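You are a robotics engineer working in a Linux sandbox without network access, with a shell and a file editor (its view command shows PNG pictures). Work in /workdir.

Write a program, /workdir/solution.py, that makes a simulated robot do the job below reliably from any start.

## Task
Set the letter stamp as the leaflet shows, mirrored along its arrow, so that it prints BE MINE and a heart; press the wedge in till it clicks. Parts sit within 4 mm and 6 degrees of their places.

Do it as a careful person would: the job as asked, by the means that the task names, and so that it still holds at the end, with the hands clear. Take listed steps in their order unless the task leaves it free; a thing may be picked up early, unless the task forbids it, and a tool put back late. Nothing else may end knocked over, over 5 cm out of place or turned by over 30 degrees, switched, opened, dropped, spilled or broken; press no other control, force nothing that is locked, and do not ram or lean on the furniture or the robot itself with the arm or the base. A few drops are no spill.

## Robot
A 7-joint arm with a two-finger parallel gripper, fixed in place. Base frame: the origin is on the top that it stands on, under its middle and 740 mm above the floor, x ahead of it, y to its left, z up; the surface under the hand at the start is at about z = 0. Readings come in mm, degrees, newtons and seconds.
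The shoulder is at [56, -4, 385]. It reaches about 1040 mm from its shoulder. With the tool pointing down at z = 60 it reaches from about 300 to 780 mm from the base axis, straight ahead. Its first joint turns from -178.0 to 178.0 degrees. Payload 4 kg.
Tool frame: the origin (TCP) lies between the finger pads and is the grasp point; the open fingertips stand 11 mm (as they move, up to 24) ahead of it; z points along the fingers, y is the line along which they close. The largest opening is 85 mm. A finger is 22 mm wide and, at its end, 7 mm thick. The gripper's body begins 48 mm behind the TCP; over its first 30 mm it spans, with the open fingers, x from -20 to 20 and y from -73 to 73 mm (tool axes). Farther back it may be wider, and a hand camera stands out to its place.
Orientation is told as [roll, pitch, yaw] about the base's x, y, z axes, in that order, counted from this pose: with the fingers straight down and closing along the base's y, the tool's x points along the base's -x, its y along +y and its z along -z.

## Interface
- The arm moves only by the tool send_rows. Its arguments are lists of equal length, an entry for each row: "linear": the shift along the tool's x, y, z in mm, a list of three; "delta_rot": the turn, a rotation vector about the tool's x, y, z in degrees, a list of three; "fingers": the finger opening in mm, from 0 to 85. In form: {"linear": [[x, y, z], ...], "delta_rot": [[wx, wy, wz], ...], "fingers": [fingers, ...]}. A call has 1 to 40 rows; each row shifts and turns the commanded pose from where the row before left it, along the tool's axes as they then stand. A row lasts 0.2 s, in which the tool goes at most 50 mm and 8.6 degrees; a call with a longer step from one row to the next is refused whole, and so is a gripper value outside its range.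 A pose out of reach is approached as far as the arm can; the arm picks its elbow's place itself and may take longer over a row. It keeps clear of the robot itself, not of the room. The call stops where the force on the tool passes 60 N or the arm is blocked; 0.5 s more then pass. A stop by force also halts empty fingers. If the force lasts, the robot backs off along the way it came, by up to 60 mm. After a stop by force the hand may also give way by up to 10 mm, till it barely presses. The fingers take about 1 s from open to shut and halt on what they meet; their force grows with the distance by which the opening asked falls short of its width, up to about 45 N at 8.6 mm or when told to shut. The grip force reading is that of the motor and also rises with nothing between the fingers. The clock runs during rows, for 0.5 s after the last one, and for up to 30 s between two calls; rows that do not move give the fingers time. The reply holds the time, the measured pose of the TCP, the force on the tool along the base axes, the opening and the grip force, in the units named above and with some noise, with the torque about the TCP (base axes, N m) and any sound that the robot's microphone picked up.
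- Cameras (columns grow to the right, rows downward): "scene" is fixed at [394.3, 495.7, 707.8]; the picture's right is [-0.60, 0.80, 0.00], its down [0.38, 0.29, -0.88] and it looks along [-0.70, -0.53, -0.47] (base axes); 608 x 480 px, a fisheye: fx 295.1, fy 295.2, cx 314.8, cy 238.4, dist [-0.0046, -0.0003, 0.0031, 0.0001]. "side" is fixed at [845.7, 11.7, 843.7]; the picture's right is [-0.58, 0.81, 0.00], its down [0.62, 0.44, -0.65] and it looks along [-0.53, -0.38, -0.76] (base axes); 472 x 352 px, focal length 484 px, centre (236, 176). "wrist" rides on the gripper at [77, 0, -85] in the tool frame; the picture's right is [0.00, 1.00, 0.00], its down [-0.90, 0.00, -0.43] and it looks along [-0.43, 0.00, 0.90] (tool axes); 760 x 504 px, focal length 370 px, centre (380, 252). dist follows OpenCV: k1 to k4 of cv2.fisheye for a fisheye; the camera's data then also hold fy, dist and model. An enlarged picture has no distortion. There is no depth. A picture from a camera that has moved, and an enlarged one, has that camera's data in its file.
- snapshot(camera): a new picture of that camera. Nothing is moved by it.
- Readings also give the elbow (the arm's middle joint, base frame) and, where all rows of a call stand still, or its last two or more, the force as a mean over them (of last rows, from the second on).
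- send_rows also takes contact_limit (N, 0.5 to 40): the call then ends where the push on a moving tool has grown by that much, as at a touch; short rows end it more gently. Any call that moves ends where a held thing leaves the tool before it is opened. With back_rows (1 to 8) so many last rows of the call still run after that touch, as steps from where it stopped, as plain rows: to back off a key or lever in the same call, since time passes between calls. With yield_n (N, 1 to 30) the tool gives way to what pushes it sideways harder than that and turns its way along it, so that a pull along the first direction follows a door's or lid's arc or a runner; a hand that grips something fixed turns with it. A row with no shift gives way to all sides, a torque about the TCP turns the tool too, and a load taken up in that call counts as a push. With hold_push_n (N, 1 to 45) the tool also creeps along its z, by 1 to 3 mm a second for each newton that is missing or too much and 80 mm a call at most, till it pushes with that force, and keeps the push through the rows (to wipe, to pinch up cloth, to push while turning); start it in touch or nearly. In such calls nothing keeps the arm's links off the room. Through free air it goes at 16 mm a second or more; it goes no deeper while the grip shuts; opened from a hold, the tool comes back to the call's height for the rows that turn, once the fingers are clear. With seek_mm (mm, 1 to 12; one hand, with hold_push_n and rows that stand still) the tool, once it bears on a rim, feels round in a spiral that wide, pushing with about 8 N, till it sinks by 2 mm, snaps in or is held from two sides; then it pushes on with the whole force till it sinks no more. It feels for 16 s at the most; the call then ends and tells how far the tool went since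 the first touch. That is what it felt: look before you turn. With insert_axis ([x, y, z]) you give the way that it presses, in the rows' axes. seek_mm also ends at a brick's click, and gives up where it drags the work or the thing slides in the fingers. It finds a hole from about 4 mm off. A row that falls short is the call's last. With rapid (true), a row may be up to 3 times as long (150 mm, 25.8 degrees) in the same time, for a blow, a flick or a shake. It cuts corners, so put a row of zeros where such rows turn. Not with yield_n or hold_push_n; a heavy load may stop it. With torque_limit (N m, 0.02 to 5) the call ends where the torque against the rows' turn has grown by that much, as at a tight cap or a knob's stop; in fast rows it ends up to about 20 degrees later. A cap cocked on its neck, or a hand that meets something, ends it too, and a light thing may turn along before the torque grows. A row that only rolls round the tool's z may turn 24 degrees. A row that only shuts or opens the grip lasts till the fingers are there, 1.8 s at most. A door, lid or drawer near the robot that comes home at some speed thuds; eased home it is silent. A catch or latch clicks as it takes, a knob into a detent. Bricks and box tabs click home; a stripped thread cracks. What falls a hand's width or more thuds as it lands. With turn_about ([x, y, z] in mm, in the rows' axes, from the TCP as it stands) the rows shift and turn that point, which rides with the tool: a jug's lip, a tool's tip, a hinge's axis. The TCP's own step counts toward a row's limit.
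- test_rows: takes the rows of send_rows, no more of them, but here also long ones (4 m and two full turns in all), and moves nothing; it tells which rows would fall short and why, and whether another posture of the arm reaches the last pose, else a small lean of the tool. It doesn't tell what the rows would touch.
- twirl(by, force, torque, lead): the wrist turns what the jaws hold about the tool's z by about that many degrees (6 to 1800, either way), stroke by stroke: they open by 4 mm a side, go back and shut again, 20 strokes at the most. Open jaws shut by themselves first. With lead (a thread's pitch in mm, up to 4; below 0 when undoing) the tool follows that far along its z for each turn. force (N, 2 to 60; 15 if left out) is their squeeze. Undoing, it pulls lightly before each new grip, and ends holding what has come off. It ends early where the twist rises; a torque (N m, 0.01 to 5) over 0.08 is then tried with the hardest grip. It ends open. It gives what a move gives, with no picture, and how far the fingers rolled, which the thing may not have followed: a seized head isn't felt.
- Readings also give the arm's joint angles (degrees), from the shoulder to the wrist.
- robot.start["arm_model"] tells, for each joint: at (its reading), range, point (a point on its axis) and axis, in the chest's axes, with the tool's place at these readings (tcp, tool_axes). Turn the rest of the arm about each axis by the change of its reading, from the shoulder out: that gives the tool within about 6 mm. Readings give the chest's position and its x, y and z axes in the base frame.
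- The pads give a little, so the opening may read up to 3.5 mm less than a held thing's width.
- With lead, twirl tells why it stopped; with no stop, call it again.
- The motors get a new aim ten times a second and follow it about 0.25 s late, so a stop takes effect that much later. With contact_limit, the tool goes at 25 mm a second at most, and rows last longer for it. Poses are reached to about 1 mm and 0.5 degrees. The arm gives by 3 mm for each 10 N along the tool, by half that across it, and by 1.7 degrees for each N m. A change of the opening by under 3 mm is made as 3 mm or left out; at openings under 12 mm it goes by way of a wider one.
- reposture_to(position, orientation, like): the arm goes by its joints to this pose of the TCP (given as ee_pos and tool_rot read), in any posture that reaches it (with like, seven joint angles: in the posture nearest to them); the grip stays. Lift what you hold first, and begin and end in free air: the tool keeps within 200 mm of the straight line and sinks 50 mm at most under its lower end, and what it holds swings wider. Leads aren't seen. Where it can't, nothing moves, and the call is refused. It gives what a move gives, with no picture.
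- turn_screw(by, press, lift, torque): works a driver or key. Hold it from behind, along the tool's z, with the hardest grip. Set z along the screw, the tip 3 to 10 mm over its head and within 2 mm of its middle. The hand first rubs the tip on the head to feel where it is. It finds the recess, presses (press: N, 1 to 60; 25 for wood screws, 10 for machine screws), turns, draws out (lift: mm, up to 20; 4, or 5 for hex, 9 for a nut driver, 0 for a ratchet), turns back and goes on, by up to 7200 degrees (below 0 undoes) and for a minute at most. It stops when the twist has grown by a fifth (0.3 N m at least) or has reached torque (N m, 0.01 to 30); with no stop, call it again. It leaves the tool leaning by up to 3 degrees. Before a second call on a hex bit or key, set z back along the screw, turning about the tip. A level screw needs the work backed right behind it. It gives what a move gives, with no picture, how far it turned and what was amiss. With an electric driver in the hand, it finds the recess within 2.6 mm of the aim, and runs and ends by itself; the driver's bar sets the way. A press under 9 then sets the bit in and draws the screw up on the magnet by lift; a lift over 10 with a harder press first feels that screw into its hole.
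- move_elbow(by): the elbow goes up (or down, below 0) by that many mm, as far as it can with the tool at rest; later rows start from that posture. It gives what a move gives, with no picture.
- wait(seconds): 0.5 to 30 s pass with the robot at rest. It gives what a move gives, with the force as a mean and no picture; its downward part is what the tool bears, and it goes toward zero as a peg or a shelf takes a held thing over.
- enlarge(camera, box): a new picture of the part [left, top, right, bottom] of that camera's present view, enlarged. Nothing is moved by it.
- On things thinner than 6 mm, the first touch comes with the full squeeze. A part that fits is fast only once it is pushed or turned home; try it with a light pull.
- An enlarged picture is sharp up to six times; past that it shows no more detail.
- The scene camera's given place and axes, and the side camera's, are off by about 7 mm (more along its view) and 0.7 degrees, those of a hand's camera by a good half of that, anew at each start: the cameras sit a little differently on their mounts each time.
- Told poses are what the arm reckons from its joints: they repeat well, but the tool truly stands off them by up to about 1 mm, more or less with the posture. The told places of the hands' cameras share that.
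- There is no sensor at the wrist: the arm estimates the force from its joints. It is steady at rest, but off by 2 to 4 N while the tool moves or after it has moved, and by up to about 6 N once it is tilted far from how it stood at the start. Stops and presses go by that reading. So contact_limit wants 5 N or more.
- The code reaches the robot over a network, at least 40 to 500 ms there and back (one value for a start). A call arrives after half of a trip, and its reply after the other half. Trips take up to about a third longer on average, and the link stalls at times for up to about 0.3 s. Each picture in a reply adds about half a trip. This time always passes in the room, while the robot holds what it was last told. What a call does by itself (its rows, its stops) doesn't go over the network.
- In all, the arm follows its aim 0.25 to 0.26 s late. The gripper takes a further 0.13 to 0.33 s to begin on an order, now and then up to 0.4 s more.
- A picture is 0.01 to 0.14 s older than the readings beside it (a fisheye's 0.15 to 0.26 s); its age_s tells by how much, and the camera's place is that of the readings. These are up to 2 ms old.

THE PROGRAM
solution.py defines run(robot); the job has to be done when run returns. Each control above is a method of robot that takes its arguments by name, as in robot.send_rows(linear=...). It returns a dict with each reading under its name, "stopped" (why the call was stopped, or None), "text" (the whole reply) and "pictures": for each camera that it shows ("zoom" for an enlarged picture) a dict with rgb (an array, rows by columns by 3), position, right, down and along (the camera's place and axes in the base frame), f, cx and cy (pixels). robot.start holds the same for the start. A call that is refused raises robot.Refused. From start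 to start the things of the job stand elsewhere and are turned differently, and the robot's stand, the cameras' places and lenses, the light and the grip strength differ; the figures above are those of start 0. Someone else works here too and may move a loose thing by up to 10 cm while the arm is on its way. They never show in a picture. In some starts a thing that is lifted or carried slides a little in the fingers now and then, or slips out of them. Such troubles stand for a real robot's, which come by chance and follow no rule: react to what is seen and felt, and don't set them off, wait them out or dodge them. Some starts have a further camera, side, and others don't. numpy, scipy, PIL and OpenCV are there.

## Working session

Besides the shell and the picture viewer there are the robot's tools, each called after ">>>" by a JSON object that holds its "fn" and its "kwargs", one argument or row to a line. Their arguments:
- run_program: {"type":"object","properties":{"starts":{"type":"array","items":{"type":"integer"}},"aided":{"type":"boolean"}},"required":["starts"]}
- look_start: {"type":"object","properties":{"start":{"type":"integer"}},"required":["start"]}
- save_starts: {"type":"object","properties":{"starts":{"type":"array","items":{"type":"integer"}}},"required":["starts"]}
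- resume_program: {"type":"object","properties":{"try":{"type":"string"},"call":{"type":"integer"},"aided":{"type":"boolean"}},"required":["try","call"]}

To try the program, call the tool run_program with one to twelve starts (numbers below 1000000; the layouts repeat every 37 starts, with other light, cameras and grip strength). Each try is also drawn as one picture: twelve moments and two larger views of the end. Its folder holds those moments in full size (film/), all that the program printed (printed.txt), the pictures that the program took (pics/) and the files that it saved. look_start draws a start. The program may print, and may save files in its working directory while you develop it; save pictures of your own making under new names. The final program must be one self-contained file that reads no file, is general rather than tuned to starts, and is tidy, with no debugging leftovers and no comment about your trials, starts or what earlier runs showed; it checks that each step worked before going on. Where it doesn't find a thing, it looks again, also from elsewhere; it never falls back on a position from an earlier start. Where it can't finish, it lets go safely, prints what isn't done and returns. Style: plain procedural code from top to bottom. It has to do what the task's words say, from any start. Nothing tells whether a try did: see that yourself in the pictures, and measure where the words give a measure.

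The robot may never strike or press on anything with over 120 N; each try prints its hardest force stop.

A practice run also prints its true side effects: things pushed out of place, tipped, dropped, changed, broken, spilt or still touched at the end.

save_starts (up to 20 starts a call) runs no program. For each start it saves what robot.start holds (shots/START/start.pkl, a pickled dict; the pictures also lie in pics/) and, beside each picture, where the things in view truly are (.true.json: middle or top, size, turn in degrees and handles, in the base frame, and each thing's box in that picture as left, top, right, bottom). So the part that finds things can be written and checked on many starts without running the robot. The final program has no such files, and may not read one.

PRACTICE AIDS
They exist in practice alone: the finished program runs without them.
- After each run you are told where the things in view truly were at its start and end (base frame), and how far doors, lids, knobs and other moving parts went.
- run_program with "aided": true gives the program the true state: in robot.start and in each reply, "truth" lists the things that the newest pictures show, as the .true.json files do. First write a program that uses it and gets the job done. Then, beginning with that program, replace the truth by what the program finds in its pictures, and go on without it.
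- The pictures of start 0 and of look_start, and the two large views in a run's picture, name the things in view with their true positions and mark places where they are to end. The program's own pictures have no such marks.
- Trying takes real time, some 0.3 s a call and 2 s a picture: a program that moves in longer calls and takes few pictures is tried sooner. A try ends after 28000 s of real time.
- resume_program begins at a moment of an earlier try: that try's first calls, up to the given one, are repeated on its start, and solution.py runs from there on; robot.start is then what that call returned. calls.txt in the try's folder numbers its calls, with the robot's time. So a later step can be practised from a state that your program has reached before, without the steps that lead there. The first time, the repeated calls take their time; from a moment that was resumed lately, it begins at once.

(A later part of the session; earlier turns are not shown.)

>>> {"fn": "run_program", "kwargs": {
  "starts": [0],
  "aided": true
}}

```text
start 0: the program ran to its end; ended at 12 s after 12 calls; force stops 0; side effects: none; picture: runs/004_start0/film.png
truly, at the start (base frame, mm): letter b block middle [593.0, -473.0, 17.0], turned -180.0 degrees; letter e block middle [412.0, -166.0, 12.0], turned 33.0 degrees; dark spacer block middle [20.0, -243.0, 18.0], turned 177.0 degrees; letter m block middle [303.0, -401.0, 20.0], turned -45.0 degrees; letter i block middle [555.0, -277.0, 20.0], turned 46.0 degrees; letter n block middle [660.0, -407.0, 15.0], turned 170.0 degrees; letter e block middle [462.0, -341.0, 20.0], turned 18.0 degrees; heart block middle [178.0, -214.0, 20.0], turned 67.0 degrees; yellow wedge middle [285.0, -220.0, 14.0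], turned -137.0 degrees; stamp holder middle [321.0, -325.0, 17.0], turned 180.0 degrees; green project board middle [323.0, -325.0, 4.0], turned 180.0 degrees; letter o block middle [488.0, -425.0, 20.0], turned 170.0 degrees; letter stamp leaflet middle [340.0, -587.0, 133.0], turned -178.0 degrees; letter l block middle [78.0, -230.0, 20.0], turned -168.0 degrees
truly, at the end (base frame, mm): letter b block middle [593.0, -473.0, 17.0], turned -180.0 degrees; letter e block middle [412.0, -166.0, 12.0], turned 33.0 degrees; dark spacer block middle [20.0, -243.0, 18.0], turned 177.0 degrees; letter m block middle [303.0, -401.0, 20.0], turned -45.0 degrees; letter i block middle [555.0, -277.0, 20.0], turned 46.0 degrees; letter n block middle [660.0, -407.0, 15.0], turned 170.0 degrees; letter e block middle [462.0, -341.0, 20.0], turned 18.0 degrees; heart block middle [178.0, -214.0, 20.0], turned 67.0 degrees; yellow wedge middle [285.0, -220.0, 14.0], turned -137.0 degrees; stamp holder middle [321.0, -325.0, 17.0], turned 180.0 degrees; green project board middle [323.0, -325.0, 4.0], turned 180.0 degrees; letter o block middle [488.0, -425.0, 20.0], turned 170.0 degrees; letter stamp leaflet middle [340.0, -587.0, 133.0], turned -178.0 degrees; letter l block middle [78.0, -230.0, 20.0], turned -168.0 degrees
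time_s: 3.0
ee_pos: [340.1, -420.1, 231.0]
tool_rot: [0.0, -20.0, -89.9]
wrist_force: [-0.7, 0.2, 2.7]
torque: [0.09, 0.07, -0.02]
opening: 85.2
finger_force: 0.1
joint angles: [-7.1, 43.8, 65.7, 109.2, -48.9, 39.6, -175.1]
elbow: [352.1, -44.9, 684.9]
joints allow a turn about the tool's z of: [10.0, -360.0]
chest position: [0.2, -0.1, 384.9]
chest axes: [[1.0, 0.0, 0.0], [0.0, 1.0, 0.0], [0.0, 0.0, 1.0]]
[]
2.71 times; it has an f, cx and cy of its own {'position': array([ 339. , -318.3,  282.9]), 'right': array([ 1.    , -0.0016,  0.001 ]), 'down': array([-0.0019, -0.7021,  0.7121]), 'along': array([-5.000e-04, -7.121e-01, -7.021e-01]), 'f': 1002.4, 'cx': 0.6, 'cy': 195.1, 'age_s': 0.1, 'rgb': (504, 760, 3)}
time_s: 7.0
ee_pos: [400.5, -324.6, 99.4]
tool_rot: [-0.2, 0.1, 0.1]
wrist_force: [0.3, 0.3, 0.0]
torque: [0.12, -0.18, 0.05]
opening: 85.2
finger_force: 0.1
joint angles: [-23.5, 49.5, 31.4, 102.8, -38.8, 38.8, -102.7]
elbow: [352.9, -134.1, 656.0]
joints allow a turn about the tool's z of: [90.0, -360.0]
chest position: [0.2, -0.1, 384.9]
chest axes: [[1.0, 0.0, 0.0], [0.0, 1.0, 0.0], [0.0, 0.0, 1.0]]
```

```bash
cd /workdir; ls runs/004_start0 runs/004_start0/*/; cat runs/004_start0/calls.txt
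```

```text
runs/004_start0:
calls.txt
film
film.png
pics
printed.txt
solution.py

runs/004_start0/film/:
00_0s.png
01_0s.png
02_0s.png
03_7s.png
04_7s.png
05_7s.png
06_7s.png
07_7s.png
08_7s.png
09_12s.png
10_12s.png
11_12s.png

runs/004_start0/pics/:
000_scene.json
000_scene.png
000_side.json
000_side.png
000_wrist.json
000_wrist.png
002_wrist.json
002_wrist.png
003_zoom.json
003_zoom.png
004_zoom.json
004_zoom.png
005_zoom.json
005_zoom.png
006_zoom.json
006_zoom.png
009_wrist.json
009_wrist.png
011_wrist.json
011_wrist.png
013_wrist.json
013_wrist.png
1 3.0 s send_rows
2 3.1 s snapshot
3 3.4 s enlarge
4 3.5 s enlarge
5 3.7 s enlarge
6 3.9 s enlarge
7 7.0 s send_rows
8 7.1 s snapshot
9 8.5 s send_rows
10 8.6 s snapshot
11 11.7 s send_rows
12 11.8 s snapshot
```

View /workdir/runs/004_start0/film.png

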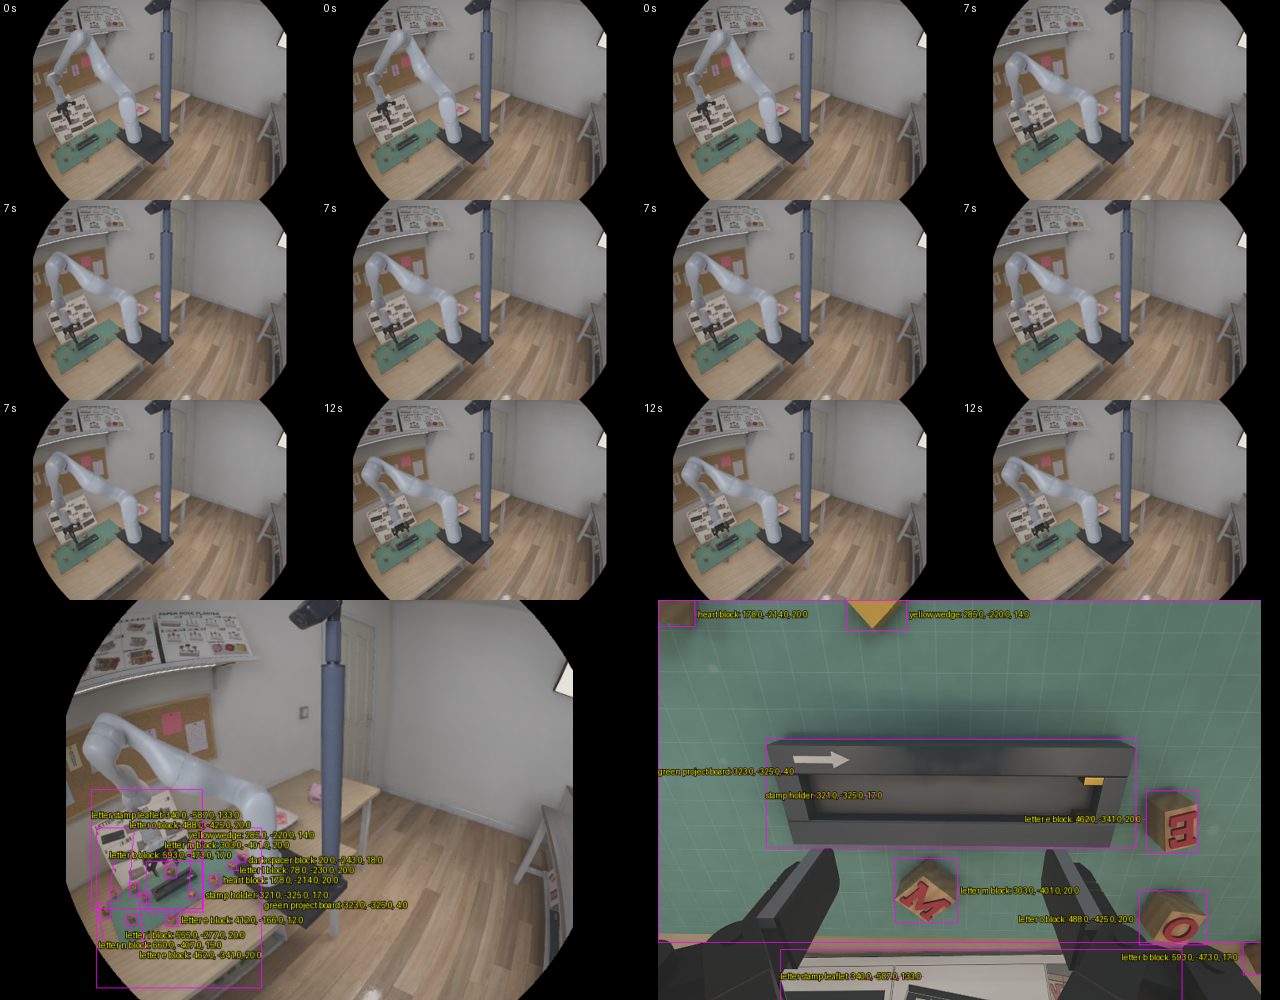

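View /workdir/runs/004_start0/pics/002_wrist.png

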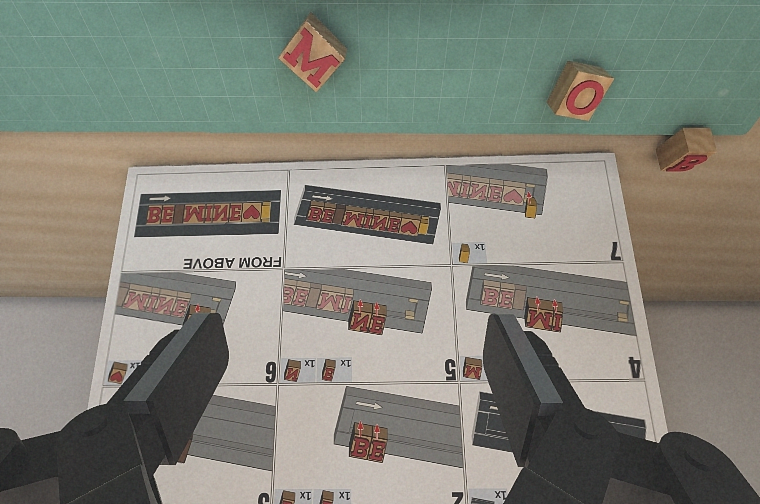

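```bash
cd /workdir; python3 -c "
import cv2,numpy as np
I=[cv2.imread(f'runs/004_start0/pics/00{i}_zoom.png') for i in (3,4,5,6)]
m=np.vstack([np.hstack(I[:2]),np.hstack(I[2:])])
cv2.imwrite('pics/leaf.png',m[::-1,::-1])
I=[cv2.imread(f'runs/004_start0/pics/0{i}_wrist.png') for i in ('09','11','13')]
cv2.imwrite('pics/hold.png',np.vstack([np.hstack(I[:2]),np.hstack([I[2],I[2]*0])]))
"
```

```text
(no output)
```

View /workdir/pics/leaf.png

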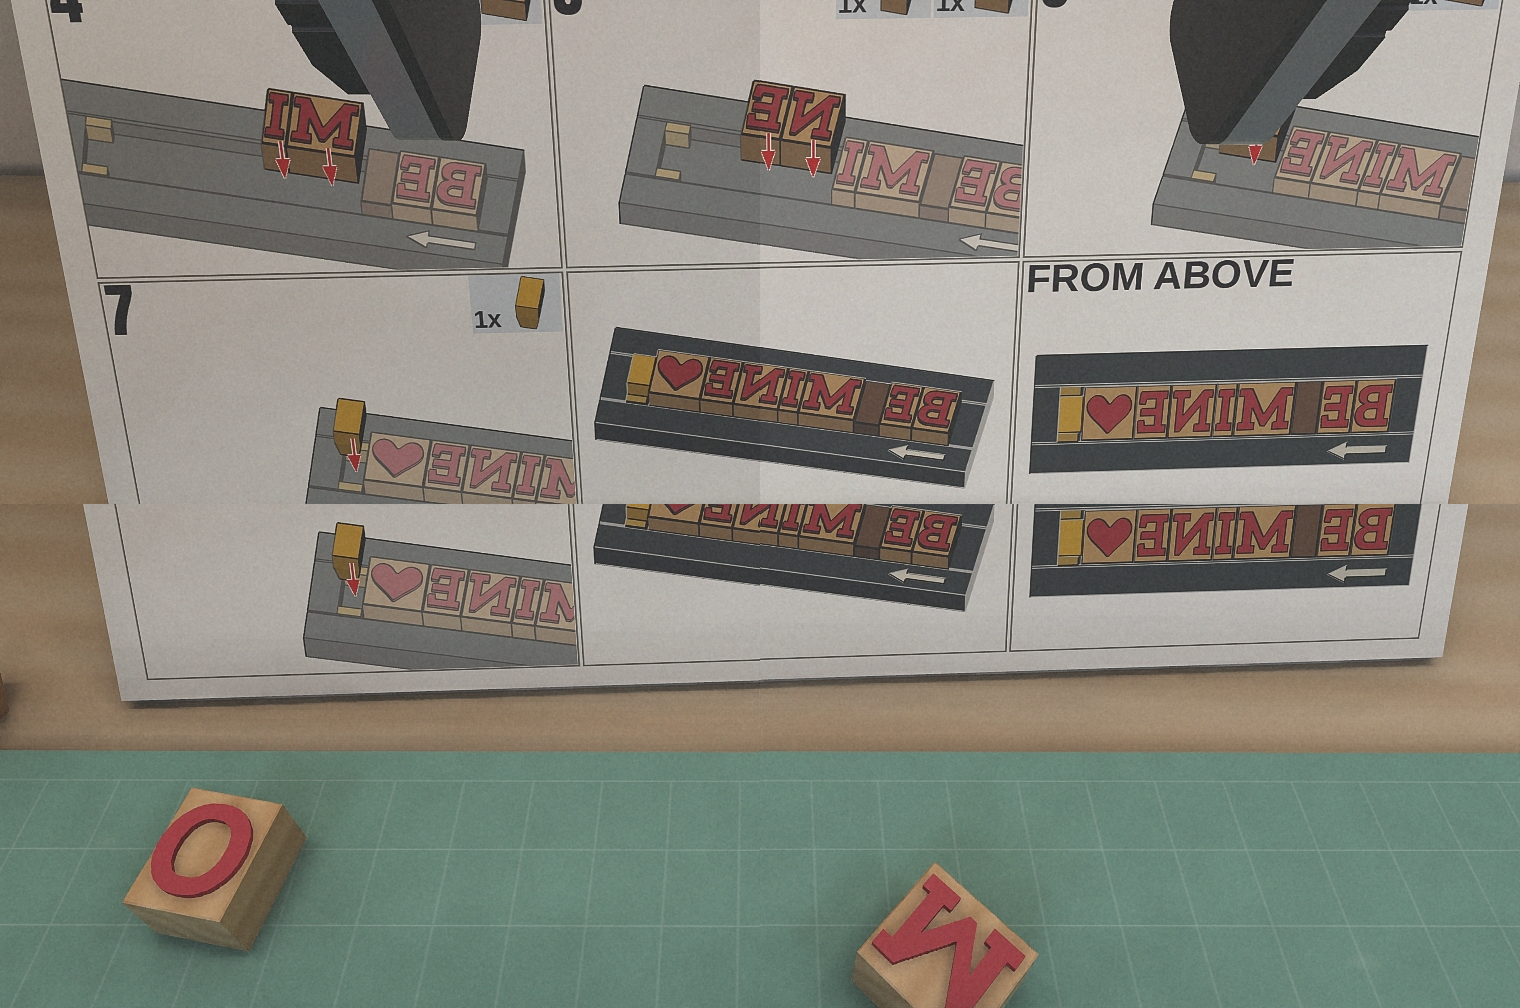

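View /workdir/pics/hold.png

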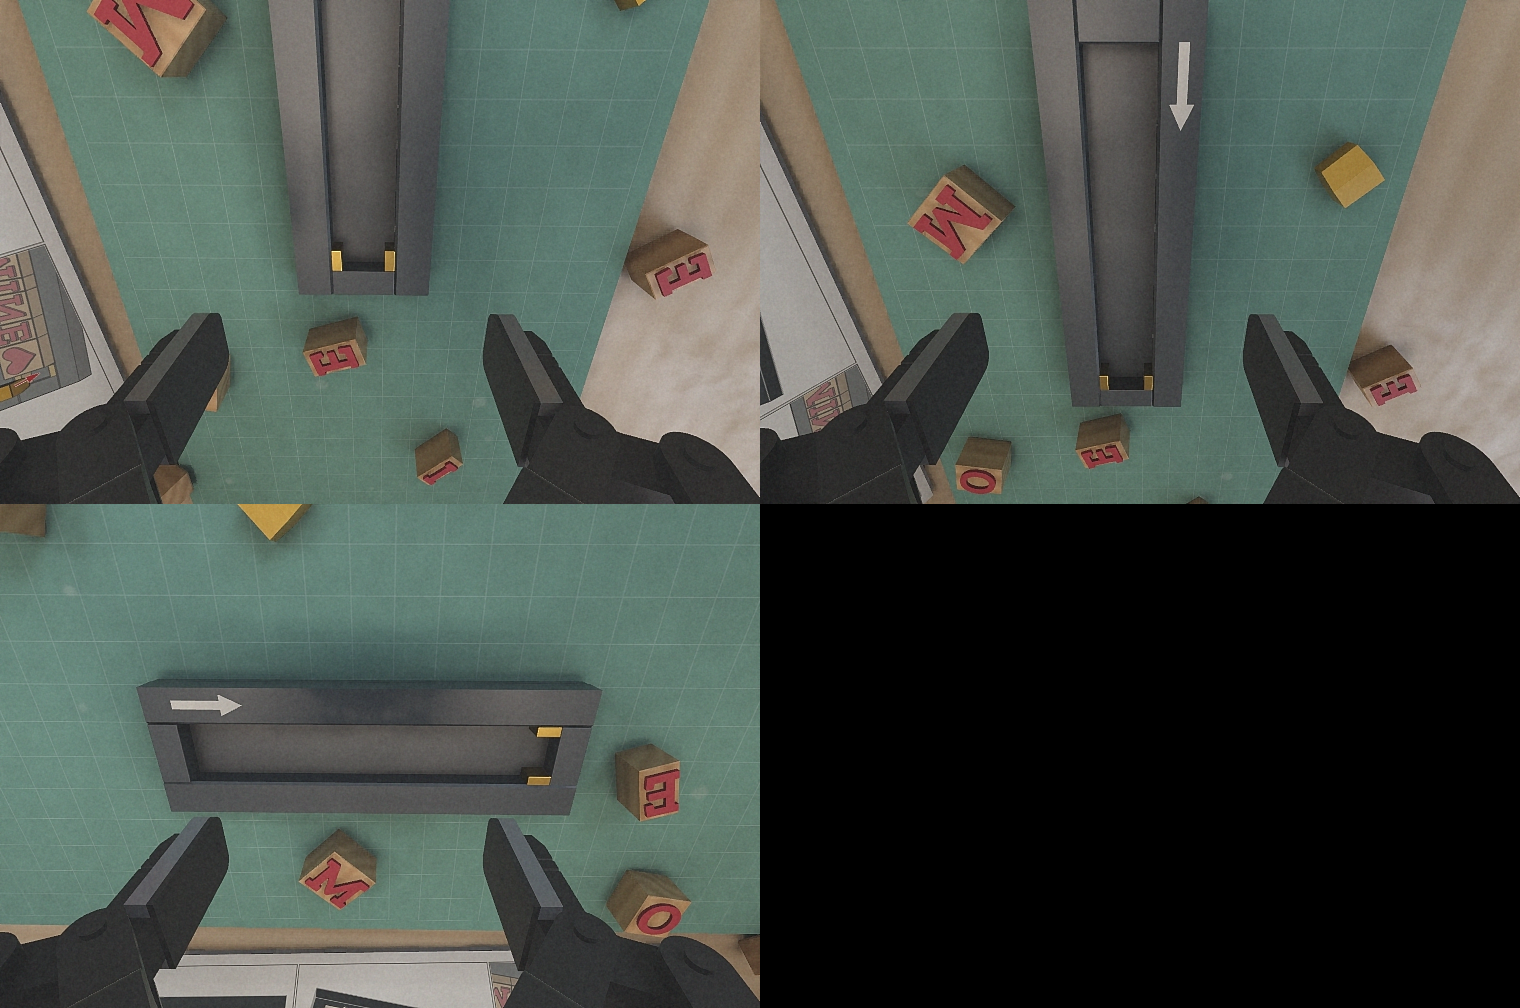

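```bash
cd /workdir; python3 -c "
import cv2,numpy as np,pickle
for part,rng in enumerate((range(0,20),range(20,37))):
  for cam,sz in (('wrist',(380,252)),('scene',(380,300)),('side',(380,283))):
    I=[]
    for s in rng:
        d=pickle.load(open(f'shots/{s}/start.pkl','rb'))
        im=cv2.resize(d['pictures'][cam]['rgb'][...,::-1],sz,interpolation=cv2.INTER_AREA); cv2.putText(im,str(s),(5,20),0,.7,(0,255,255),2); I.append(im)
    while len(I)<20: I.append(I[0]*0)
    cv2.imwrite(f'pics/all_{cam}{part}.png',np.vstack([np.hstack(I[i:i+5]) for i in range(0,20,5)]))
"
```

```text
(no output)
```

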